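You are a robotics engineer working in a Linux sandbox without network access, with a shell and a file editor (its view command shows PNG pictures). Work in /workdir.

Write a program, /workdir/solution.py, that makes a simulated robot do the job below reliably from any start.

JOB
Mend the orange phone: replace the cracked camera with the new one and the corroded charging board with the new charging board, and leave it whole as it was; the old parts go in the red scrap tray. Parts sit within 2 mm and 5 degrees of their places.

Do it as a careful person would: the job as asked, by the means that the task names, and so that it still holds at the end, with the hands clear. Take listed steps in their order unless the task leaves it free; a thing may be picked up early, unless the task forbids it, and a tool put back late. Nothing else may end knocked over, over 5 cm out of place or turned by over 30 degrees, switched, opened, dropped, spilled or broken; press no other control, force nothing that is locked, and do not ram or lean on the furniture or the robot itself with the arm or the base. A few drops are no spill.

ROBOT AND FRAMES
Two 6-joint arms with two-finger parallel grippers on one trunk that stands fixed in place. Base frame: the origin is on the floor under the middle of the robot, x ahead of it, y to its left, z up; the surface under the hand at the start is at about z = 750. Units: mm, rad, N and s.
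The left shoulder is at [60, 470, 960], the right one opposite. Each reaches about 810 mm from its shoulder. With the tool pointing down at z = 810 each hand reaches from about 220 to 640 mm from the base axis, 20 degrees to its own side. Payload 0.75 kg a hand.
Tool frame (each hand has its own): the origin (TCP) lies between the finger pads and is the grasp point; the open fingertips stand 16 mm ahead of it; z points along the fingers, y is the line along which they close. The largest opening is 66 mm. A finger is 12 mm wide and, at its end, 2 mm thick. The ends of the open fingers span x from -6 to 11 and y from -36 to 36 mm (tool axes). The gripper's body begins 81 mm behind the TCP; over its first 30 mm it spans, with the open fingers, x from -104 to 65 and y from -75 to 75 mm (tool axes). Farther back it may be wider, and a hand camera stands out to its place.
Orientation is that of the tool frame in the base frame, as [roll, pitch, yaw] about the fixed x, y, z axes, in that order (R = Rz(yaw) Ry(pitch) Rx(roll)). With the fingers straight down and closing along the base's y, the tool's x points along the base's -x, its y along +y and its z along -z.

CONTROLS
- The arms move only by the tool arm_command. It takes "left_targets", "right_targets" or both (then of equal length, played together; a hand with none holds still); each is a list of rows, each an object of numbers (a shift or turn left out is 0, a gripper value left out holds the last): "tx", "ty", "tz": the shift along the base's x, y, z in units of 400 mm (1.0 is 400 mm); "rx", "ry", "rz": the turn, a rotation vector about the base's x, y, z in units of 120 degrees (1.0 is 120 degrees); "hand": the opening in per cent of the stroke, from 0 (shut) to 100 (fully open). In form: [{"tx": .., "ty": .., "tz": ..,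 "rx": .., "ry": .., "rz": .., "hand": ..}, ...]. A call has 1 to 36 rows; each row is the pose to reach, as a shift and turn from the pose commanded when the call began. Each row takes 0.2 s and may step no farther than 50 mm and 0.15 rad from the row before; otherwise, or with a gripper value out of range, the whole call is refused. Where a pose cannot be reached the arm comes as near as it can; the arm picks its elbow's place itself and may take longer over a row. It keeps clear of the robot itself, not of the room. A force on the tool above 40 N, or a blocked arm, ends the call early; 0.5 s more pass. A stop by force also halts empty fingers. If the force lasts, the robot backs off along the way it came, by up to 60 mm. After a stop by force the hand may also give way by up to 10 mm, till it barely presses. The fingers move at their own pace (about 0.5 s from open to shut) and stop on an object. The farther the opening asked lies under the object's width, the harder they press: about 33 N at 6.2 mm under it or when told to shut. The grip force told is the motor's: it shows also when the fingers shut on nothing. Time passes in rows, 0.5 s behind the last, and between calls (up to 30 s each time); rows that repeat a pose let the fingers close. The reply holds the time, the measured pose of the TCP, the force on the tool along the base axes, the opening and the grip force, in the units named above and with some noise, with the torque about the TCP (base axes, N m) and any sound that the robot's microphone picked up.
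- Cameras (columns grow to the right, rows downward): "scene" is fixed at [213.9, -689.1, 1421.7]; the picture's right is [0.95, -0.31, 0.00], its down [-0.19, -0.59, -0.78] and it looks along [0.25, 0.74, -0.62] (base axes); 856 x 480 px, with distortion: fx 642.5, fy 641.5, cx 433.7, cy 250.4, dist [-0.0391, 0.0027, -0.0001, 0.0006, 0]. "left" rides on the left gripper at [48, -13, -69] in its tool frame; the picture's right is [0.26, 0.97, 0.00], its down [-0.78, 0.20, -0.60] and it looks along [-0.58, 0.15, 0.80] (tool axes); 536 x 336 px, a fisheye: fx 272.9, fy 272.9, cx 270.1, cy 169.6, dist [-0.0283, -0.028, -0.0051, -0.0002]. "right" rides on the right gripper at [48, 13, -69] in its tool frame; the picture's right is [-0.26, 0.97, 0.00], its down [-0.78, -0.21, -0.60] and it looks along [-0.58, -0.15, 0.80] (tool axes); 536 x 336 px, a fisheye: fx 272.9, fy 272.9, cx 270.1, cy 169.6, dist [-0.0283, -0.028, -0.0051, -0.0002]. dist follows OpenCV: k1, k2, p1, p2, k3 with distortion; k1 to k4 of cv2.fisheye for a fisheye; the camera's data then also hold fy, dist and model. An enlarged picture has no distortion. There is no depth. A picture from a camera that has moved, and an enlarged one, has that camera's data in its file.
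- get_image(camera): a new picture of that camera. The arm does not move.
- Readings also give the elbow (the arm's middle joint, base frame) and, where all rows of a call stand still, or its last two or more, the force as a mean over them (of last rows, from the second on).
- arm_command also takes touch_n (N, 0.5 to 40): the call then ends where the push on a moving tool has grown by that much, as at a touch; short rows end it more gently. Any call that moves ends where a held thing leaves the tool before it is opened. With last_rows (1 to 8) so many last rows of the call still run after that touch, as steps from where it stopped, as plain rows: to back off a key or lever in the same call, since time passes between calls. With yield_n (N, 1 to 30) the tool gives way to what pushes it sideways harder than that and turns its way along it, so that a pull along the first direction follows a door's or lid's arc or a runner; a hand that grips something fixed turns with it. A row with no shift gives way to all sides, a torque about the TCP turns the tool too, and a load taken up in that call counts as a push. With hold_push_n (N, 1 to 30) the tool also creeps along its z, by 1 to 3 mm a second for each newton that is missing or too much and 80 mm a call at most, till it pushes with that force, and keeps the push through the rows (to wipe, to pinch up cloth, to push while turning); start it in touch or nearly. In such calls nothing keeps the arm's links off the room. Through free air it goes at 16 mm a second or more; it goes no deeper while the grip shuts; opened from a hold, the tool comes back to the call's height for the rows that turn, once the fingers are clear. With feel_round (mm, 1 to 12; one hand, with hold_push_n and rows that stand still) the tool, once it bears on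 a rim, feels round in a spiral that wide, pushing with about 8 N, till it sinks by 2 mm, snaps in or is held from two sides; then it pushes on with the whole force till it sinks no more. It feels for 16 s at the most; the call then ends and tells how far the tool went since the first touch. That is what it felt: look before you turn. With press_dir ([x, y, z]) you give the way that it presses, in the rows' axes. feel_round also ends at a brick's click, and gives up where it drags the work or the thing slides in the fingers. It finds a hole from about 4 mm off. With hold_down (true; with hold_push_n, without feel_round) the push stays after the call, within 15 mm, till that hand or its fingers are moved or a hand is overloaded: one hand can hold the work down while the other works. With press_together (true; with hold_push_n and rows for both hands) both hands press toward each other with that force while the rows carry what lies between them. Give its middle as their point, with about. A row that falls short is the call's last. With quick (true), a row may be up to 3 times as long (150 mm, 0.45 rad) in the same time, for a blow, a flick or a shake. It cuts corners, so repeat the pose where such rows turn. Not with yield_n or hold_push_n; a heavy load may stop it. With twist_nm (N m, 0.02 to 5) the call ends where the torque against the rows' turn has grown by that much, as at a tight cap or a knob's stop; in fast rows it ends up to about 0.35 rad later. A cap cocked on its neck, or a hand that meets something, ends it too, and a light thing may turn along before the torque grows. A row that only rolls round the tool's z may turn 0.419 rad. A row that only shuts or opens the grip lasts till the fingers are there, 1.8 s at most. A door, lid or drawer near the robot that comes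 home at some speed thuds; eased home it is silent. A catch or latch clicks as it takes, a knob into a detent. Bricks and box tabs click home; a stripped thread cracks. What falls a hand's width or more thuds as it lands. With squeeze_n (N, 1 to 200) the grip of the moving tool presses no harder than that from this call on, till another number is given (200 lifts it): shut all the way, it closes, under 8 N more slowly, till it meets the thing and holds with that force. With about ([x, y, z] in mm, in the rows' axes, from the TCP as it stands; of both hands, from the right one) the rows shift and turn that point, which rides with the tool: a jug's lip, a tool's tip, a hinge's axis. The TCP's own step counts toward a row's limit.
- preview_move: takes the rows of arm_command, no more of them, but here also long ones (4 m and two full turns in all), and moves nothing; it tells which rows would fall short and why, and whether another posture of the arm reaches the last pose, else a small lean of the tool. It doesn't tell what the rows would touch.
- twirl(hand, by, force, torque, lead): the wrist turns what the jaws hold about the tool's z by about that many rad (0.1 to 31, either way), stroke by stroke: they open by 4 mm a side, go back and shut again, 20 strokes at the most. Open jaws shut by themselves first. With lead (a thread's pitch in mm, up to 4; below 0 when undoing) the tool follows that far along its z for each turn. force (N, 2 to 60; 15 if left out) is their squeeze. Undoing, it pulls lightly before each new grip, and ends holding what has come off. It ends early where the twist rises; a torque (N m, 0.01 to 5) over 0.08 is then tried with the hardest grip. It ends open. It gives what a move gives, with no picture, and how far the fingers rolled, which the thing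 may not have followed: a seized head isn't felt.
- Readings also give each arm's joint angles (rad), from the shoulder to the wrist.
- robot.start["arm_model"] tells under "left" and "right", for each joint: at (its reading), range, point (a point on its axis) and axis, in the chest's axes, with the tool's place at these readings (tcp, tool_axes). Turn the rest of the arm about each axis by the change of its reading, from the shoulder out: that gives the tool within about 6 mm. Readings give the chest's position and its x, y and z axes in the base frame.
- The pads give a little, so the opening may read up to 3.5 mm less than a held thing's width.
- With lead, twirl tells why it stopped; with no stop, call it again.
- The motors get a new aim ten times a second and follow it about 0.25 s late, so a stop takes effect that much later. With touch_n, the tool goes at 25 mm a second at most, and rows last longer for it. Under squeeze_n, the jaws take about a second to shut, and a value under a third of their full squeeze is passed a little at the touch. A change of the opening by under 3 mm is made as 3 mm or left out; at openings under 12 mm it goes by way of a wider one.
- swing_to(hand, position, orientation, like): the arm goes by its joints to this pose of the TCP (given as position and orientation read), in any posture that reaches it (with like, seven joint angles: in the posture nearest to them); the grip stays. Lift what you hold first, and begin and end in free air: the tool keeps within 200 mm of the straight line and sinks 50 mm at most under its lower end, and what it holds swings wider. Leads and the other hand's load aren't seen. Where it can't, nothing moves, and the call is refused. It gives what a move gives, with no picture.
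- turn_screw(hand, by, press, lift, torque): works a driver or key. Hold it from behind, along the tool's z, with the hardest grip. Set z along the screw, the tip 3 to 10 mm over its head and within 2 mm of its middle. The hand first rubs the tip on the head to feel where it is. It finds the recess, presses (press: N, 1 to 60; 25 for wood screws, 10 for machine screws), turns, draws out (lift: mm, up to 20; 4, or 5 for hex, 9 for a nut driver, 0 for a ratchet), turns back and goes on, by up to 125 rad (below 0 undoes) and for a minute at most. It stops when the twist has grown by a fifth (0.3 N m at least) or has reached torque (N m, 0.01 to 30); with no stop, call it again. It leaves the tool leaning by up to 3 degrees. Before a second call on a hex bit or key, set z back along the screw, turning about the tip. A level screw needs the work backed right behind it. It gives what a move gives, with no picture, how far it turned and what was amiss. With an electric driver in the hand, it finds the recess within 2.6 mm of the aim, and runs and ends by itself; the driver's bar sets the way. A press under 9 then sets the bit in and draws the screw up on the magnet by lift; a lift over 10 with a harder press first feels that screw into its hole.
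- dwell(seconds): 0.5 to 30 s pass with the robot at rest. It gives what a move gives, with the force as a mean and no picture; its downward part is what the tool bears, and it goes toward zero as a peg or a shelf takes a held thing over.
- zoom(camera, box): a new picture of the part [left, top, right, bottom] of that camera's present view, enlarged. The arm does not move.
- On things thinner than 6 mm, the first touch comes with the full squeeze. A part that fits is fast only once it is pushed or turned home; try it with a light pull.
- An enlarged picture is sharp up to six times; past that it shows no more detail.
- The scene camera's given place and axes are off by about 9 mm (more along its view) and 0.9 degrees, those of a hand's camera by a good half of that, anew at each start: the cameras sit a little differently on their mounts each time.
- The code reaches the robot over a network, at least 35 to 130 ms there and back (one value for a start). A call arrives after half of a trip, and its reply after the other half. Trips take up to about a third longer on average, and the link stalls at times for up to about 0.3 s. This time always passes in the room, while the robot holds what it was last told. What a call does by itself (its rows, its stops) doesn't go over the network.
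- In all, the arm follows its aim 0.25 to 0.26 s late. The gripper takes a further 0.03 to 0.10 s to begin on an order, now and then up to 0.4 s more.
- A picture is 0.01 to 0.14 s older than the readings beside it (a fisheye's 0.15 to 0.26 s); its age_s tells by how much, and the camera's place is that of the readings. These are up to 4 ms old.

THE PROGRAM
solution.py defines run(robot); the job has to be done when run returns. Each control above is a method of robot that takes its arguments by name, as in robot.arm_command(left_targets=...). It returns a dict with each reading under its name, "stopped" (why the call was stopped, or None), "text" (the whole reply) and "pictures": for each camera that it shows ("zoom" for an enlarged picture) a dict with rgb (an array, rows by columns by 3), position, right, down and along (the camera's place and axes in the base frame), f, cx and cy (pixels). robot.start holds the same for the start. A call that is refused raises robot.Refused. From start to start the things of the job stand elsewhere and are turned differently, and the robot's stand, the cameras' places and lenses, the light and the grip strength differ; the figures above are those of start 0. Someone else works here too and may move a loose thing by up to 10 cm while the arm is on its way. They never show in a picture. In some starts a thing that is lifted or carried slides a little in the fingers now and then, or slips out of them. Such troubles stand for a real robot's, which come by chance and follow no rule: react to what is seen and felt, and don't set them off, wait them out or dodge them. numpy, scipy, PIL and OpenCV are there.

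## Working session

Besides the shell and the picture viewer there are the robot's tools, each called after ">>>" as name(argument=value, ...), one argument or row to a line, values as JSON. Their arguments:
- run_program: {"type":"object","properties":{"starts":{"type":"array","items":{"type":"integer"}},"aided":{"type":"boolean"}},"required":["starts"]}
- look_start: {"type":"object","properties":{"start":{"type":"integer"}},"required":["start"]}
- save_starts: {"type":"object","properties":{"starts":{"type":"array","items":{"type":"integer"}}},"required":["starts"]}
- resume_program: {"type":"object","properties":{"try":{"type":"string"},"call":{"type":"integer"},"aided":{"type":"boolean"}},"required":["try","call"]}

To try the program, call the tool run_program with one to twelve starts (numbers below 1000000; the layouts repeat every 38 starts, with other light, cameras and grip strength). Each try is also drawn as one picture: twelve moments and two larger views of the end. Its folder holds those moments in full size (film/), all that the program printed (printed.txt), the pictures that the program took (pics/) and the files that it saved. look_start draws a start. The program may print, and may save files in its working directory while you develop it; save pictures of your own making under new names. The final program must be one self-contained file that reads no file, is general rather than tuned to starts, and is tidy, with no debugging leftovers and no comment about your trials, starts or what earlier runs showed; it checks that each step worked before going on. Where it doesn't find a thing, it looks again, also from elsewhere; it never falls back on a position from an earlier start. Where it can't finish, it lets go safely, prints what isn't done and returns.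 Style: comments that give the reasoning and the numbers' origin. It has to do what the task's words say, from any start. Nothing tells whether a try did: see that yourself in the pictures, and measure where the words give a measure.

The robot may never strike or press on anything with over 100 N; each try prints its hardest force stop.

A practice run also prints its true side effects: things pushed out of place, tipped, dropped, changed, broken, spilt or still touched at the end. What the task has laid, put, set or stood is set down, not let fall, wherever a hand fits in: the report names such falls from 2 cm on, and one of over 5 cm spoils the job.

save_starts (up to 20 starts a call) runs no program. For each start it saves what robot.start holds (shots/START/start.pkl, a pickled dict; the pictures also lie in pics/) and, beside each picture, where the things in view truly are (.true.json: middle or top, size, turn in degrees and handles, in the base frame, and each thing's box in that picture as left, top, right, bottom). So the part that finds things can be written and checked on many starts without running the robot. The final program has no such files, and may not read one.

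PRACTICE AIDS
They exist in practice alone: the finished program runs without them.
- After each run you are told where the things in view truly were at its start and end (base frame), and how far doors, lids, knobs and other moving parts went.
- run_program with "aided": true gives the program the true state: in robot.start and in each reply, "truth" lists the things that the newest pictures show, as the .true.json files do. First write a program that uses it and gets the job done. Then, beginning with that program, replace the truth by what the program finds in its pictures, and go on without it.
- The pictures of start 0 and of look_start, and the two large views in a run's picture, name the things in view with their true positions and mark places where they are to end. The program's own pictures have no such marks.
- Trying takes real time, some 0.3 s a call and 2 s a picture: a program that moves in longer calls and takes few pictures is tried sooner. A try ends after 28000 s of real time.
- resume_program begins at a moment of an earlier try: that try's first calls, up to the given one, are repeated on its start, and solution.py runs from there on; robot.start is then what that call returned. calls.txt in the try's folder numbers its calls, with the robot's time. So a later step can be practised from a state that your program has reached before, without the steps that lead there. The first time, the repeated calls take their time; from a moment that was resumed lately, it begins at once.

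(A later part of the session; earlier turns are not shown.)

```bash
cd /workdir && wc -l src/*.py && cat src/f_job.py
```

```text
  122 src/a_head.py
  210 src/c_vision.py
  228 src/c_wshapes.py
  137 src/c_xmodel.py
  277 src/d_arm.py
  129 src/e_hand.py
  681 src/f_job.py
 1784 total


# ---------------------------------------------------------------- the parts and how they are held

class Grip:
    """A way to hold a part: the frame between the fingertips and the tool's pose, in the part's frame."""

    def __init__(self, frame, width, lean, cost):
        self.frame, self.width, self.cost = frame, width, cost
        self.opening = min(STROKE, width + 7)
        # A leaning fingertip holds near its lower corner, and that corner must not go any deeper.
        axes = facing(0, lean)
        touch = axes @ (TIPS + (0.14 * lean / DEG, 0, 0))
        self.tool = frame @ pose((-touch[0], 0, -(axes @ (TIPS + (5, 0, 0)))[2]), axes)


class Part:
    """A thing of the job and where it was last seen."""

    def __init__(self, name, shape, sides=(), least=0.65):
        """Each of the sides to hold it by is (x, y, z, yaw, width, cost). Least is the share of edges that shows it."""
        self.name, self.shape, self.least = name, shape, least
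        self.grips = [Grip(flat(x, y, z, (yaw + flip) * DEG), width, lean * DEG, cost)
                      for x, y, z, yaw, width, cost in sides for flip in (0, 180) for lean in (0, 6, 12, 18, 24)]
        self.place = None
        self.sure = False  # it has been measured where it lies
        self.sightings = []  # (share of edges, pose) while it is being sought

    def accept(self):
        """Take the best sighting for the part's place."""
        if not self.sightings:
            raise Trouble(f"the {self.name} is nowhere to be seen")
        self.place, self.sure, self.sightings = max(self.sightings, key=lambda s: s[0])[1], True, []

    @property
    def middle(self):
        return carry(self.place, self.shape.foot)

    def agrees(self, place, other, mm):
        """Whether two poses of the part differ by less than this, in shift and in the turn of its rim."""
        foot = pose(self.shape.foot)
        miss = gap(place @ foot, other @ foot)
        return norm(miss[:3]) < mm and norm(miss[3:]) * self.shape.radius < mm


# The tips go to about 2 mm over a part's underside, so they stay clear of what it lies on. The
# first sides are those that leave room in the phone; the others serve where these are blocked.
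BACK_SIDES = [(0, 0, 35.3, 0, 64, 0), (-25, 0, 35.3, 0, 64, 4), (25, 0, 35.3, 0, 64, 4)]
BATTERY_SIDES = [(-5, 0, 35, 0, 54, 0), (-22, 0, 35, 0, 54, 4), (12, 0, 35, 0, 54, 4), (-5, 0, 35, 90, 62, 5)]
SPEAKER_SIDES = [(-50.7, 0, 35, 0, 58, 0), *((-50.7, y, 35, 90, 26, 4 + abs(y) / 10) for y in (0, -18, 18))]
COVER_SIDES = [(46, 0, 35, 0, 58, 0), *((46, y, 35, 90, 36, 4 + abs(y) / 10) for y in (0, -18, 18))]
CAMERA_SIDES = [(51, 17, 34.4, 0, 12, 0), (51, 17, 34.4, 90, 12, 1)]
BOARD_SIDES = [(-48, 0, 34.4, 0, 20, 0)]  # by its steel can


# ---------------------------------------------------------------- the job

ASIDE, BETWEEN, SCRAP, SEAT = "aside", "down on the way", "in the scrap tray", "in the phone"
TRAY_FLOOR, PAD, PEDESTAL = 4.0, 2.4, 11.0  # heights; the new parts wait on pedestals on a pad
LEVELS = (0.0, PAD, PEDESTAL)
CLEARLY = 0.73  # from two sides a part shows 0.8 to 1 of its edges, and what only resembles it 0.3 to 0.7
NEAR = spread((0.8, 0.6, 1.5), (0.8, 0.8, 0.5))
ROUND = spread((1.6, 1.6, 0.8), 1.5)  # of the fingers round a part, whose sides are 3 mm high
FINE = spread((0.3, 0.3, 0.9), (0.5, 0.5, 0.25))  # a seat draws a part in from 1.4 mm and 1 degree
BENCH = ((450, -120), (450, 30), (450, -270), (330, -120), (330, 100), (330, -330), (570, -150))  # places to look at
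VOTES = 4  # the most that old pictures count for or against bare mat, since things may be moved
GATE = 65.0  # this far from the phone's middle line a load is clear of its side
RELAY = 5.0  # what it is worth, in an arm's strain, not to set a part down on the way


class Job:
    def __init__(self, robot):
        self.robot = robot
        self.sounds = []  # a part "snap"s as it clicks in and "pop"s as it comes out
        self.unexplained = 0  # pops that no pressing has undone
        self.hands = Hand(robot, "right", self.sounds), Hand(robot, "left", self.sounds)
        self.hand = None  # the one at work; the other is parked
        self.back = Part("phone back", BACK, BACK_SIDES)
        self.battery = Part("battery", BATTERY, BATTERY_SIDES, 0.55)
        self.speaker = Part("speaker housing", SPEAKER, SPEAKER_SIDES, 0.55)
        self.cover = Part("mainboard cover", COVER, COVER_SIDES, 0.55)
        self.old_camera = Part("cracked camera", CAMERA, CAMERA_SIDES, 0.55)
        self.new_camera = Part("new camera", CAMERA, CAMERA_SIDES)
        self.old_board = Part("corroded charging board", BOARD, BOARD_SIDES, 0.42)
        self.new_board = Part("new charging board", BOARD, BOARD_SIDES, 0.55)
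        self.tray = Part("scrap tray", TRAY, least=0.55)
        self.lids = [self.back, self.battery, self.speaker, self.cover]  # what has to come off first, in this order
        self.parts = [*self.lids, self.old_camera, self.old_board, self.new_camera, self.new_board, self.tray]
        self.phone = None  # the pose of the phone, and so of every part that sits in it
        self.load = self.grip = self.hold = None  # the part in the hand, and its pose in the tool's frame
        self.mat = np.zeros((600, 600), int)  # the pictures' votes for bare mat, in squares of 2 mm

    # -- looking

    def scene(self, without=None):
        """The models of all that is known, as (shape, pose)."""
        if self.load:
            self.load.place = self.hand.tool @ self.hold
        things = [(part.shape, part.place) for part in self.parts if part.place is not None and part is not without]
        return things + [(shape, self.phone) for shape in (HOLDER, CHASSIS) if self.phone is not None]

    def look(self, point=None, radius=0.0):
        """Take a wide picture, and a closer one of what lies round a point, and locate the hand by them."""
        boxes = [WIDE] if point is None else [WIDE, self.hand.box(point, radius + 10)]
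        scene = self.scene()
        views = self.hand.locate([thing for thing in scene if thing[1] is self.phone], scene, boxes)
        ground = lattice(views[0].pose[:3, 3] * (1, 1, 0), 260, 2)
        colours = views[0].without(scene + [views[0].fingers])[views[0].cells(carry(inv(views[0].pose), ground))]
        self.mat[self.squares(ground)] += np.where(is_mat(colours), 2, -1) * np.isfinite(colours[:, 0])
        self.mat = np.clip(self.mat, -VOTES, VOTES)
        return views

    @staticmethod
    def squares(points):
        return tuple(np.moveaxis(np.clip((points[..., :2] + (200, 600)) / 2, 0, 599).astype(int), -1, 0))

    def use(self, hand):
        """Bring this hand over the mat, after parking the other."""
        if hand is self.hand:
            return
        if self.hand:
            self.hand.park()
            if not hand.looks:  # both arms stand on one base
                hand.errors[6:12] = self.hand.errors[6:12]
        self.hand = hand
        middle = np.array(BENCH[0] + (0,)) if self.phone is None else self.phone[:3, 3]
        for x, y in ((-80, 50), (-20, 80), (-120, 0), (-120, 100), (-80, -80), (0, 200), (-120, -200)):
            try:
                hand.enter(middle + (x, y * hand.sign, 0))
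                self.look()
                return
            except Mishap as mishap:
                print(f"Looking from elsewhere: {mishap}")
        raise Trouble(f"the {hand.side} hand does not find the mat")

    def watch(self, point, radius, height, turn):
        """Look at a point from this height and side, with either hand. No views if that fails."""
        for hand in sorted(self.hands, key=lambda hand: hand is not self.hand):
            if hand.gaze(point, height, turn * DEG) is not None:
                self.use(hand)
                tool = hand.gaze(point, height, turn * DEG)
                try:
                    if tool is not None:
                        self.travel(tool, STROKE)
                        return self.look(point, radius)
                except Mishap as mishap:
                    print(f"Looking from elsewhere: {mishap}")
                    break
        return []

    def taken(self, part, place):
        """Whether this place is that of the part's twin: the old and the new look alike."""
        return any(other.shape is part.shape and other is not part and other.place is not None
                   and norm((carry(place, part.shape.foot) - other.middle)[:2]) < 9 for other in self.parts)

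    def rests(self, part, place):
        """Whether the part could lie like this: not sunk into other things, nor higher over them than a pedestal."""
        sole, middle = carry(place, part.shape.sole), carry(place, part.shape.foot)
        relief = Relief(self.scene(part), middle)
        core = middle + 0.6 * (sole - middle)  # its rim may be under the phone
        return self.phone is None or (core[:, 2] < relief(core) - 3).mean() < 0.25 and relief.gap(sole) < PEDESTAL + 3

    def spot(self, part, views, middle, radius):
        """The places, best first, at which these pictures seem to show the part."""
        shape, scene, fallen = part.shape, self.scene(part), part.place is not None and part is not self.tray
        raised = BACK.foot[2] if self.phone is None else PEDESTAL if part.place is None and part.grips else 0.0
        sigma = spread((2.5, 2.5, 0.5), (0.5, 0.5, 3 + 50 / shape.radius)) + spread((0, 0, 2), (5, 5, 0)) * fallen

        def plausible(view, place):
            if part is self.tray:  # its outline alone is too like the pad's
                floor = view.pixels(carry(inv(view.pose) @ place, 0.7 * shape.sole))
                return is_red(view.sample(floor[None])).mean() > 0.3
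            return not self.taken(part, place)

        found = []
        for view in views:
            places = likely_places(view, shape, middle, radius, Relief(scene, middle), raised, fallen)
            for score, place in [p for p in places if plausible(view, p[1])][:5]:
                place, share = measure(views, scene, shape, place, sigma)
                note("spot", part, place, share, score)  #DEV
                if share > part.least - 0.05 and score > 0.35:
                    found.append((score + share, place))
        return [place for _, place in sorted(found, key=lambda f: -f[0])]

    def inspect(self, part, place):
        """Measure a part from two sides, which also gives its height. True if it is clearly, or still, there."""
        shape, views = part.shape, []
        middle = carry(place, shape.foot)
        for turn in (-25, 25, 0, -50):
            if len(views) < 2:
                views += self.watch(middle, shape.radius + 10, max(middle[2] + 25, 50, 1.2 * shape.radius), turn)[-1:]
        if not views:
            return False
        scene = self.scene(part)
        guesses = [place] + self.spot(part, views[:1], middle, 25)[:2] + self.spot(part, views[1:], middle, 25)[:1]
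        sight = middle - views[0].pose[:3, 3]
        guesses += [shifted(guess, sight * (level - carry(guess, shape.foot)[2]) / sight[2])
                    for guess in guesses[1:2] for level in (0, PEDESTAL) if part.grips and middle[2] < 15]
        sigma = spread(2, (4, 4, 3 + 30 / shape.radius))
        place, share = max((measure(views, scene, shape, guess, sigma) for guess in guesses), key=lambda m: m[1])
        if share < 0.85:  # a steep tilt takes a second go
            place, share = max((place, share), measure(views, scene, shape, place, sigma), key=lambda m: m[1])
        note("inspected", part, place, share)  #DEV
        # Nearly level and nearly at the height of something to lie on means that it lies on that.
        middle = carry(place, shape.foot)
        levels = (0,) if part is self.tray else (*LEVELS, Relief(scene, middle)(middle))
        level = min(levels, key=lambda level: abs(level - middle[2]))
        if part is self.tray or abs(level - middle[2]) < 1.4 and tilt_of(place) < 1.3 / shape.radius and level < 20:
            place = flat(*middle[:2], level, yaw_of(place)) @ pose(-shape.foot)
            place, share = measure(views, scene, shape, place, spread((1, 1, 0.01), (0.01, 0.01, 2)))
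        if shape is CAMERA:  # it looks the same from all four sides, so it has turned least
            before = yaw_of(self.phone if part.place is None else part.place)
            quarters = np.round((before - yaw_of(place)) / (np.pi / 2))
            place = place @ flat(*shape.foot, quarters * np.pi / 2) @ pose(-shape.foot)
        if share >= part.least and self.rests(part, place) and not self.taken(part, place):
            part.sightings.append((share, place))
            if share >= CLEARLY or part.place is not None and part.agrees(place, part.place, 2):
                part.accept()
        return part.sure

    def search(self, parts, lookouts):
        """Look round these points, each from a given side, till all the parts are clearly seen."""
        for point, turn in lookouts:
            if not all(part.sure for part in parts):
                views = self.watch(point, 100, 100, turn)
                for part in parts:
                    if not part.sure:
                        any(self.inspect(part, place) for place in self.spot(part, views, point, 130)[:2])
        for part in parts:
            if not part.sure:
                part.accept()

    def find(self, part):
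        """Find a part that is not where it was: it may have fallen, or have been moved by 10 cm."""
        middle = part.middle * (1, 1, 0)
        ways = ((0, 0, 0), (0, 0, -45), (0, 0, 45), (-60, 0, 0), (0, -70, -40), (0, 70, 0), (50, 0, 30), (0, 0, -90))
        self.inspect(part, part.place)
        self.search([part], [(middle + (x, y, 0), turn) for x, y, turn in ways])

    def survey(self):
        """Find the phone, and everything else that the job needs before it is opened."""
        self.hands[1].park()
        self.use(self.hands[0])
        self.search([self.back], [(np.array([x, y, 0.0]), 0) for x, y in BENCH])
        # It is clamped level, at the height of its holder.
        place = flat(*self.back.middle[:2], 0, yaw_of(self.back.place))
        views = []
        for x, turn in ((-20, -60), (20, 0), (0, -30)):
            views += self.watch(carry(place, (x, 0, BACK.top)), BACK.radius, 65, turn)
        self.phone, share = measure(views, [], BACK, place, spread((1, 1, 0.001), (0.001, 0.001, 1)))
        note("phone", self.phone, share)  #DEV
        if share < self.back.least:
            raise Trouble("the phone does not show well enough to be measured")
        for part in [*self.lids, self.old_camera, self.old_board]:
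            part.place, part.sure = self.phone, True
        around = ((-60, 140), (60, 140), (-150, 60), (-60, -140), (60, -140), (-150, -60), (-130, 200), (30, 220))
        lookouts = [(self.phone[:3, 3] + (x, y, 0), turn) for turn in (0, -35) for x, y in around]
< truncated lines 267-385 >
...] and not on[far]]

    def travel(self, goal, opening=None):
        """Go to a pose over whatever lies between. A load is carried low, so that it cannot fall far."""
        hand, way, stops = self.hand, [self.hand.tool], [goal]
        points, floor, clearance, pace = hand_points(max(hand.opening, opening or 0)), 55, 18, 25
        if self.load:
            points, floor, clearance, pace = np.vstack([points, carry(self.hold, self.load.shape.sole)]), 24, 9, 12
            stops = self.gates(way + stops) + stops
        for stop in stops:  # the turn about the vertical is kept apart, so that it goes the way the wrist can
            start, turn = way[-1], heading_of(stop) - heading_of(way[-1])
            change = gap(shifted(stop, (0, 0, 0, 0, 0, -turn)), start)
            count = 1 + int(max(norm(change[:3]), 150 * abs(turn), 150 * norm(change[3:])) / pace)
            shares = np.arange(1, count + 1) / count
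            way += [shifted(shifted(start, change * share), (0, 0, 0, 0, 0, turn * share)) for share in shares]
        relief = Relief(self.scene(self.load), (way[0][:3, 3] + goal[:3, 3]) / 2, pace - 2)
        points, steps = carry_all(np.array(way), points), np.arange(len(way))
        lifts = np.maximum(np.maximum(clearance - relief.gap(points), floor - points[..., 2].min(1)), 0)
        lifts = (lifts - pace * abs(steps[:, None] - steps)).max(1)  # no steeper than 45 degrees
        way = [shifted(tool, (0, 0, lift)) for tool, lift in zip(way, lifts)]
        hand.move(way[0], *way, pace=1.5 * pace, opening=opening)
        if lifts[-1] > 2:
            hand.move(goal, pace=10)

    def over(self, place, height):
        """The tool's pose that puts the load this high over a place."""
        return shifted(place @ inv(self.hold), (0, 0, height))

    def height(self, place):
        """How high the load's middle is over where it would be at a place."""
        return (carry(self.hand.tool @ self.hold, self.load.shape.foot) - carry(place, self.load.shape.foot))[2]

    def pick(self, part, grip):
        """Take a part, looking again on the way down, and lift it clear."""
        hand = self.hand

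        def over(height):
            return shifted(part.place @ grip.tool, height * part.place[:3, 2])

        self.travel(over(24), grip.opening)
        self.see(part)
        # The last way down is the shoulder's arc. It is centred where the tips pass the part's top
        # if they barely clear it, and otherwise near the end.
        depth, tight = part.shape.top - grip.frame[2, 3], grip.opening - grip.width < 5
        centred = depth if tight else 1.0
        for _ in range(4):
            hand.move(over(11), pace=5)
            self.see(part, mm=1)
            poised = shifted(over(centred), (depth + 1.5 - centred) * hand.slant())
            hand.move(poised, pace=2)
            hand.settle(poised, NEAR * (0.7 if tight else 1), 6, slanted=True)
            hand.sink(gap(hand.tool, over(0))[2])
            note("down", gap(hand.tool, over(0)))  #DEV
            # If it stays higher than this, a fingertip has landed on the part.
            if gap(hand.tool, over(0))[2] < depth - 0.8 and hand.settle(over(0), ROUND, 4, free=False):
                break
        else:
            part.sure = False
            raise Mishap(f"the fingers do not get round the {part.name}")
        before = hand.tool
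        hand.fingers(0)
        note("gripped", hand.opening, gap(hand.tool, before)[:3])  #DEV
        if abs(hand.opening + 1.1 - grip.width) > 2:
            part.sure = False
            raise Mishap(f"the fingers have missed the {part.name}")
        # The fingers have centred the part between them and turned it square. The jolt may have
        # moved the hand, most likely after they had it.
        miss = six(inv(before @ inv(grip.tool) @ grip.frame) @ part.place @ grip.frame) * (1, 0, 1, 1, 1, 0)
        self.load, self.grip, self.hold = part, grip, inv(grip.tool) @ grip.frame @ small(miss) @ inv(grip.frame)
        jolt = abs(gap(hand.tool, before)) / 2
        self.see_load(spread((0.5 + norm(jolt[:2]), 0.1, 0.15 + jolt[2]), (0.2, 0.2, 0.1)))
        # The soft arm pulls with about 1 N for each millimetre that it lags, till the clips let go.
        low = hand.tool
        for pull in (8, 14, 22, 30):
            hand.move(shifted(low, (0, 0, pull)), pace=pull / 8, free=False)
            if gap(hand.tool, low)[2] > 3:
                hand.move(shifted(low, (0, 0, 13)), pace=3)
                return self.see_load()
        self.let_go()
        raise Mishap(f"the {part.name} does not come out")

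    def let_go(self):
        """Open the fingers and draw them up, slowly while they are beside the part."""
        self.scene()
        self.hand.fingers(self.grip.opening)
        self.load = None
        self.hand.move(*(shifted(self.hand.tool, (0, 0, z)) for z in (2, 4, 6, 9, 14, 22)))

    def lay(self, goal, where):
        """Set the load down on the mat or in the tray, and see that it lies there."""
        hand, part = self.hand, self.load
        self.travel(self.over(goal, 24))
        views = self.see_load()
        if where == SCRAP:
            before = self.tray.place
            self.see(self.tray, views)
            goal = self.tray.place @ inv(before) @ goal
        hand.move(self.over(goal, 5), pace=6)
        hand.settle(self.over(goal, 5), spread(1.2, 1), 3)
        hand.move(self.over(goal, -0.7), pace=2, free=False)
        for _ in range(3):
            if self.height(goal) > 0.8:
                hand.sink(self.height(goal) + 0.5)
        height = self.height(goal)
        note("laid", height)  #DEV
        self.let_go()
        if abs(height) > 2:
            part.sure = False
            self.mat[self.squares(lattice(part.middle, 0.7 * part.shape.radius + 4, 1))] = -VOTES
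            raise Mishap(f"the {part.name} has come to rest on something")
        part.place = goal
        self.see(part)

    def seat(self):
        """Set the load in its place and push it home, aiming a little differently after each failure."""
        hand, part = self.hand, self.load
        self.travel(self.over(self.phone, 11))
        for attempt, nudge in enumerate(((0, 0), (0, 0), (0.9, 0), (-0.9, 0), (0, 0.9), (0, -0.9))):
            goal, snaps = shifted(self.phone, (*nudge, 0)), hand.sounds.count("snap")
            self.see_load()
            hand.move(self.over(goal, 7), pace=2)
            hand.settle(self.over(goal, 7), NEAR, 5)
            self.see_load()
            # It meets its clips 0.8 mm over its seat, and the last way down is the shoulder's arc.
            poised = shifted(self.over(goal, 0.8), 2 * hand.slant())
            hand.move(poised, pace=1.5, free=False)
            hand.settle(poised, FINE, 10, slanted=True)
            hand.sink(self.height(goal) + 1)
            note("sunk", part, hand.tool @ self.hold, attempt)  #DEV
            if hand.sounds.count("snap") == snaps:
                hand.bear((5, 9) if part is self.back else (5, 9, 14, 20))  # any harder, and it slides in the fingers
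            if hand.sounds.count("snap") > snaps:
                self.let_go()
                return self.confirm(part)
            self.see_load()
            on_clips = part.agrees(hand.tool @ self.hold, shifted(self.phone, (0, 0, 0.8)), 1.3)
            if on_clips and (part is self.back or attempt):
                self.let_go()
                if self.press(part):
                    return self.confirm(part)
                part.sure = False
                break
            hand.move(self.over(self.phone, 11), pace=2, free=False)
        raise Mishap(f"the {part.name} does not click in")

    def press(self, part):
        """Press with the shut fingertips on a part that lies in its place. True if it clicks."""
        hand, snaps = self.hand, self.hand.sounds.count("snap")
        grips = [grip for grip in part.grips if not grip.cost]
        grip = grips[np.argmin([hand.strain(self.phone @ grip.tool) for grip in grips])]
        top = shifted(self.phone @ grip.tool, (0, 0, part.shape.top - grip.frame[2, 3]))
        self.travel(shifted(top, (0, 0, 15)), 0)
        self.look()
        hand.move(shifted(top, (0, 0, 4)), pace=3)
        hand.settle(shifted(top, (0, 0, 4)), spread(1, 1), 3)
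        hand.move(shifted(top, (0, 0, -1.5)), pace=1.5, free=False)
        if hand.sounds.count("snap") == snaps:
            hand.bear((12, 20, 26, 32) if part is self.back else (9, 15, 22))
        hand.move(shifted(top, (0, 0, 20)), pace=4, free=False)
        hand.fingers(STROKE)
        return hand.sounds.count("snap") > snaps

    def confirm(self, part):
        """Check that a part which has clicked sits in its place."""
        part.place = self.phone
        self.see(part, mm=1)
        if not part.agrees(part.place, self.phone, 1.6):
            part.sure = False
            raise Mishap(f"the {part.name} sits awry")
        part.place = self.phone

    def loose(self):
        """How many parts lie in the phone unclipped: each of the six that is out accounts for one pop."""
        out = 6 - sum(part.place is self.phone for part in self.parts)
        return self.sounds.count("pop") - self.sounds.count("snap") - out - self.unexplained

    def secure(self):
        """Press home what has popped out unasked, the last put in first. Pressing a lid presses what is under it."""
        under = {self.back: self.parts[1:], self.cover: [self.new_camera], self.speaker: [self.new_board]}
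        hidden = []
        for part in (*self.lids, self.new_board, self.old_board, self.new_camera):
            if part.place is self.phone and part not in hidden:
                hidden += under.get(part, [])
                if self.loose() > 0:
                    note("securing", part.name)  #DEV
                    tools = np.array([self.phone @ grip.tool for grip in part.grips])
                    self.use(min(self.hands, key=lambda hand: hand.strain(tools).min()))
                    if not self.press(part):
                        self.see(part)
                        if part.place is not self.phone:
                            part.sure = False
                            self.bring(part, SEAT)
        if self.back.place is not self.phone or self.loose() < 0:
            self.unexplained += self.loose()

    def put_down(self):
        """Lower the load on to whatever is under it, and let go."""
        part = self.load
        sole = carry(self.hand.tool @ self.hold, part.shape.sole)
        drop = Relief(self.scene(part), sole[0]).gap(sole)
        self.hand.move(shifted(self.hand.tool, (0, 0, -drop)), pace=3, free=False)
        self.let_go()
        part.sure = False

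    def recover(self):
        """After a mishap: get into free air, and put down whatever is still in the hand."""
        hand = self.hand
        if self.load:
            hand.fingers(0)
            if abs(hand.opening + 1.1 - self.grip.width) > 2:
                self.scene()
                self.load.sure, self.load = False, None
        if not self.load:
            hand.fingers(min(STROKE, hand.opening + 7))
        hand.move(shifted(hand.tool, (0, 0, min(8 if self.load else 25, 100 - hand.tool[2, 3]))), pace=3, free=False)
        hand.reset()
        if self.load:
            self.see_load()
            self.grip = copy.copy(self.grip)
            self.grip.tool = inv(self.hold)
            places, liking = self.spots(self.load, BETWEEN)
            costs = self.costs(self.load, hand, [self.grip], places)[0] + liking
            self.lay(places[costs.argmin()], BETWEEN) if np.isfinite(costs).any() else self.put_down()

    def arrived(self, part, where):
        """Whether the part lies where it belongs."""
        if where == SEAT:
            return part.place is self.phone
        if where == ASIDE:
            return part.middle[2] < 1
        sole = carry(inv(self.tray.place) @ part.place, part.shape.sole)
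        return bool((abs(sole) < (47, 59, TRAY.top)).all())

    def bring(self, part, where):
        """Get a part to where it belongs, taking up the work anew after each mishap."""
        shaken, failed = False, []
        for _ in range(16):
            try:
                if shaken:
                    self.recover()
                    shaken = False
                for thing in [self.tray] * (where == SCRAP) + [part]:
                    if not thing.sure:
                        self.find(thing)
                if where == SEAT:
                    self.secure()
                if self.arrived(part, where):
                    return
                hand, grip, goal, stage = self.plan(part, where, failed)
                failed.append((hand, grip))
                self.use(hand)
                self.pick(part, grip)
                self.seat() if stage == SEAT else self.lay(goal, stage)
                failed.pop()
            except Mishap as mishap:
                print(f"Trying again: {mishap}")
                note("MISHAP", mishap)  #DEV
                shaken = True
        raise Trouble(f"the {part.name} could not be put {where}")

    def steps(self):
        """The leaflet's order: open the phone, change the camera, change the board, close it."""
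        return ([(part, ASIDE) for part in self.lids]
                + [(self.old_camera, SCRAP), (self.new_camera, SEAT), (self.old_board, SCRAP), (self.new_board, SEAT)]
                + [(part, SEAT) for part in self.lids[::-1]])

    def review(self):
        """Check the end: no part is unclipped under the back, and no one has taken an old part out of the tray."""
        if self.loose() > 0:
            self.bring(self.back, ASIDE)
            self.bring(self.back, SEAT)
        self.tray.sure = self.old_camera.sure = self.old_board.sure = False
        self.bring(self.old_camera, SCRAP)
        self.bring(self.old_board, SCRAP)

    def withdraw(self):
        """Put down what is still held, on the mat or else where it is, and take the hand away."""
        for unload in (self.recover, self.recover, self.put_down):
            try:
                if self.load:
                    unload()
                if self.hand:
                    self.hand.park()
                return
            except Mishap as mishap:
                print(f"While withdrawing: {mishap}")


def run(robot):
    job = Job(robot)
    steps = job.steps()
    try:
        job.survey()
        while steps:
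            note("checkpoint", job, len(steps))  #DEV
            job.bring(*steps[0])
            steps.pop(0)
        note("checkpoint", job, 0)  #DEV
        job.review()
        print("The phone is mended.")
    except (Trouble, Mishap) as trouble:
        left = "; ".join(f"{part.name} {where}" for part, where in steps) or "the last check"
        print(f"Stopped: {trouble}. Not done: {left}.")
        note("STOPPED", trouble)  #DEV
    finally:
        job.withdraw()
```

```bash
cd /workdir && sed -n 262,392p src/f_job.py
```

```text
        views = views or self.look(part.middle, part.shape.radius)
        sigma = spread((mm, mm, 0.05), (0.05, 0.05, mm * (0.6 + 12 / part.shape.radius)))
        place, share = measure(views, self.scene(part), part.shape, part.place, sigma)
        note("see", part, place, share)  #DEV
        if share >= part.least and not (part.place is self.phone and part.agrees(place, self.phone, 0.8)):
            part.place = place
        elif share < part.least and part.place is not self.phone:  # in the phone, glare on its steel can hide a part
            part.sure = False
            raise Mishap(f"the {part.name} is not where it was")

    def see_load(self, sigma=spread((0.4, 0.05, 0.25), (0.2, 0.3, 0.05))):
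        """Measure how the part sits in the fingers, for it may have slid or turned between them.

        Their faces keep it centred and square, so it is free only in their plane.
        """
        part, hand, frame = self.load, self.hand, self.grip.frame
        if abs(hand.opening + 1.1 - self.grip.width) > 2:  # the pads give by 1.1 mm
            raise Mishap(f"the fingers have lost the {part.name}")
        views = self.look(carry(hand.tool, TIPS), part.shape.radius)
        scene = self.scene(part)
        place, share = measure(views, scene, part.shape, part.place, sigma, frame)
        if share < 0.85:
            slid = measure(views, scene, part.shape, part.place, spread((3, 0.05, 1.5), (1, 7, 0.05)), frame)
            if slid[1] > share + 0.12:
                place, share = slid
        note("load", part, place, share, six(inv(part.place @ frame) @ place @ frame))  #DEV
        if share > 0.4:
            self.hold = inv(hand.tool) @ place
        return views

    # -- planning

    def spots(self, part, where):
        """The poses in which the part could be put there, and what each costs."""
        shape = part.shape
        if where == SEAT:
            return self.phone[None], np.zeros(1)
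        if where == SCRAP:
            middle, extent, margins, turns = self.tray.middle + (0, 0, TRAY_FLOOR), (55, 5), (3, 6), 24
        else:
            middle, extent, margins, turns = self.phone[:3, 3], (255, 15), (7, 15), 12
        feet = lattice(middle, *extent)
        yaws = yaw_of(self.phone) + np.linspace(0, 2 * np.pi, turns, endpoint=False)
        places = np.repeat([flat(0, 0, 0, yaw) @ pose(-shape.foot) for yaw in yaws], len(feet), 0)
        feet = np.tile(feet, (turns, 1))
        places[:, :3, 3] += feet
        sole = np.vstack([(shape.sole - shape.foot) * size + shape.foot for size in (1, 0.7, 0.35)])
        points, scene = carry_all(places, sole), self.scene(part)
        free, roomy = ((abs(Relief(scene, middle, margin)(points) - middle[2]) < 1).all(1) for margin in margins)
        if where == SCRAP:
            return places[free], (norm(feet - middle, axis=1) / 60 + 1.5 * ~roomy)[free]
        # Bare mat, and not beyond the phone, where the hand would come near the leaflet.
        bare = cv2.morphologyEx((self.mat > 0).astype(np.uint8), cv2.MORPH_CLOSE, np.ones((4, 4), np.uint8))
        bare = cv2.erode(bare, np.ones((9, 9), np.uint8))
        free &= bare[self.squares(points)].all(1) & (feet[:, 0] < middle[0] + 50)
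        abreast = abs((feet - middle) @ self.phone[:3, 1])  # the way on to the phone is by its side
        cost = norm(feet - part.middle, axis=1) / 100 + 2 * ~roomy + np.maximum(GATE + 15 - abreast, 0) / 30
        if where == ASIDE:  # what both hands reach is kept free for passing parts on
            farther = np.max([norm((feet - hand.shoulder)[:, :2], axis=1) for hand in self.hands], 0)
            cost += np.maximum(720 - farther, 0) / 30
        return places[free], cost[free]

    def costs(self, part, hand, grips, places):
        """For each grip and each pose of the part: the arm's strain, and how tight it is for the fingers."""
        exact, roomy = (Relief(self.scene(part), part.middle, margin) for margin in (0, 4))
        costs = []
        for grip in grips:
            tools = places @ grip.tool
            cost = hand.strain(tools)
            within = np.isfinite(cost)
            points = carry_all(tools[within], hand_points(grip.opening))
            # The soft arm bears a graze of 1 mm. As a last resort, a finger's sloping back may wedge a part free.
            graze, tight = np.maximum(-exact.gap(points), 0), np.clip(-roomy.gap(points), 0, 4)
            cost[within] += 8 * graze + np.select([graze > 14, graze > 1], [np.inf, 50]) + tight / 2
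            costs.append(cost + grip.cost / 2)
        return np.array(costs)

    def plan(self, part, where, failed):
        """Choose hand, grip and goal. Where no one grip will do, the goal is a stop on the mat.

        A hand and a side to hold by are liked less for each time that they have failed.
        """
        def table(places):
            return np.array([self.costs(part, hand, part.grips, places) for hand in self.hands])

        doubt = [[(hand is not self.hand) + 1.5 * sum(h is hand and (g.frame == grip.frame).all() for h, g in failed)
                  for grip in part.grips] for hand in self.hands]
        start = table(part.place[None]) + np.array(doubt)[..., None]
        goals, liking = self.spots(part, where)
        end = table(goals) + liking
        total = start + end
        if where != ASIDE and total.size and not total.min() < RELAY + start.min() + end.min():
            stops, liking = self.spots(part, BETWEEN)
            stop = table(stops)
            onward = (stop + end.min(2, keepdims=True)).min((0, 1)) + liking + RELAY
            if stops.size and not total.min() < (start + stop + onward).min():
                goals, total, where = stops, start + stop + onward, BETWEEN
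        if not total.size or np.isinf(total.min()):
            raise Trouble(f"there is no way to take the {part.name} and put it {where}")
        hand, grip, goal = np.unravel_index(total.argmin(), total.shape)
        note("plan", part, where, self.hands[hand].side, part.grips[grip], goals[goal], total.min())  #DEV
        return self.hands[hand], part.grips[grip], goals[goal], where

    # -- moving

    def gates(self, tools):
        """The pose beside the phone by which the load goes from the one tool pose to the other, if it has to.

        A load goes on or off the phone straight across a long side. If it slips there, it slides
        down lengthwise and stays face up; over the phone's end a narrow part rolls on its back.
        """
        middles = [carry(inv(self.phone) @ tool @ self.hold, self.load.shape.foot)[:2] for tool in tools]
        on = [(abs(middle) < CHASSIS.corners.max(0)[:2]).all() for middle in middles]
        return [shifted(tools[near], (np.copysign(GATE, middles[far][1]) - middles[near][1]) * self.phone[:3, 1])
                for near, far in ((0, 1), (1, 0)) if on[near] and not on[far]]

    def travel(self, goal, opening=None):
        """Go to a pose over whatever lies between. A load is carried low, so that it cannot fall far."""
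        hand, way, stops = self.hand, [self.hand.tool], [goal]
        points, floor, clearance, pace = hand_points(max(hand.opening, opening or 0)), 55, 18, 25
        if self.load:
            points, floor, clearance, pace = np.vstack([points, carry(self.hold, self.load.shape.sole)]), 24, 9, 12
            stops = self.gates(way + stops) + stops
        for stop in stops:  # the turn about the vertical is kept apart, so that it goes the way the wrist can
            start, turn = way[-1], heading_of(stop) - heading_of(way[-1])
            change = gap(shifted(stop, (0, 0, 0, 0, 0, -turn)), start)
            count = 1 + int(max(norm(change[:3]), 150 * abs(turn), 150 * norm(change[3:])) / pace)
            shares = np.arange(1, count + 1) / count
            way += [shifted(shifted(start, change * share), (0, 0, 0, 0, 0, turn * share)) for share in shares]
        relief = Relief(self.scene(self.load), (way[0][:3, 3] + goal[:3, 3]) / 2, pace - 2)
        points, steps = carry_all(np.array(way), points), np.arange(len(way))
```

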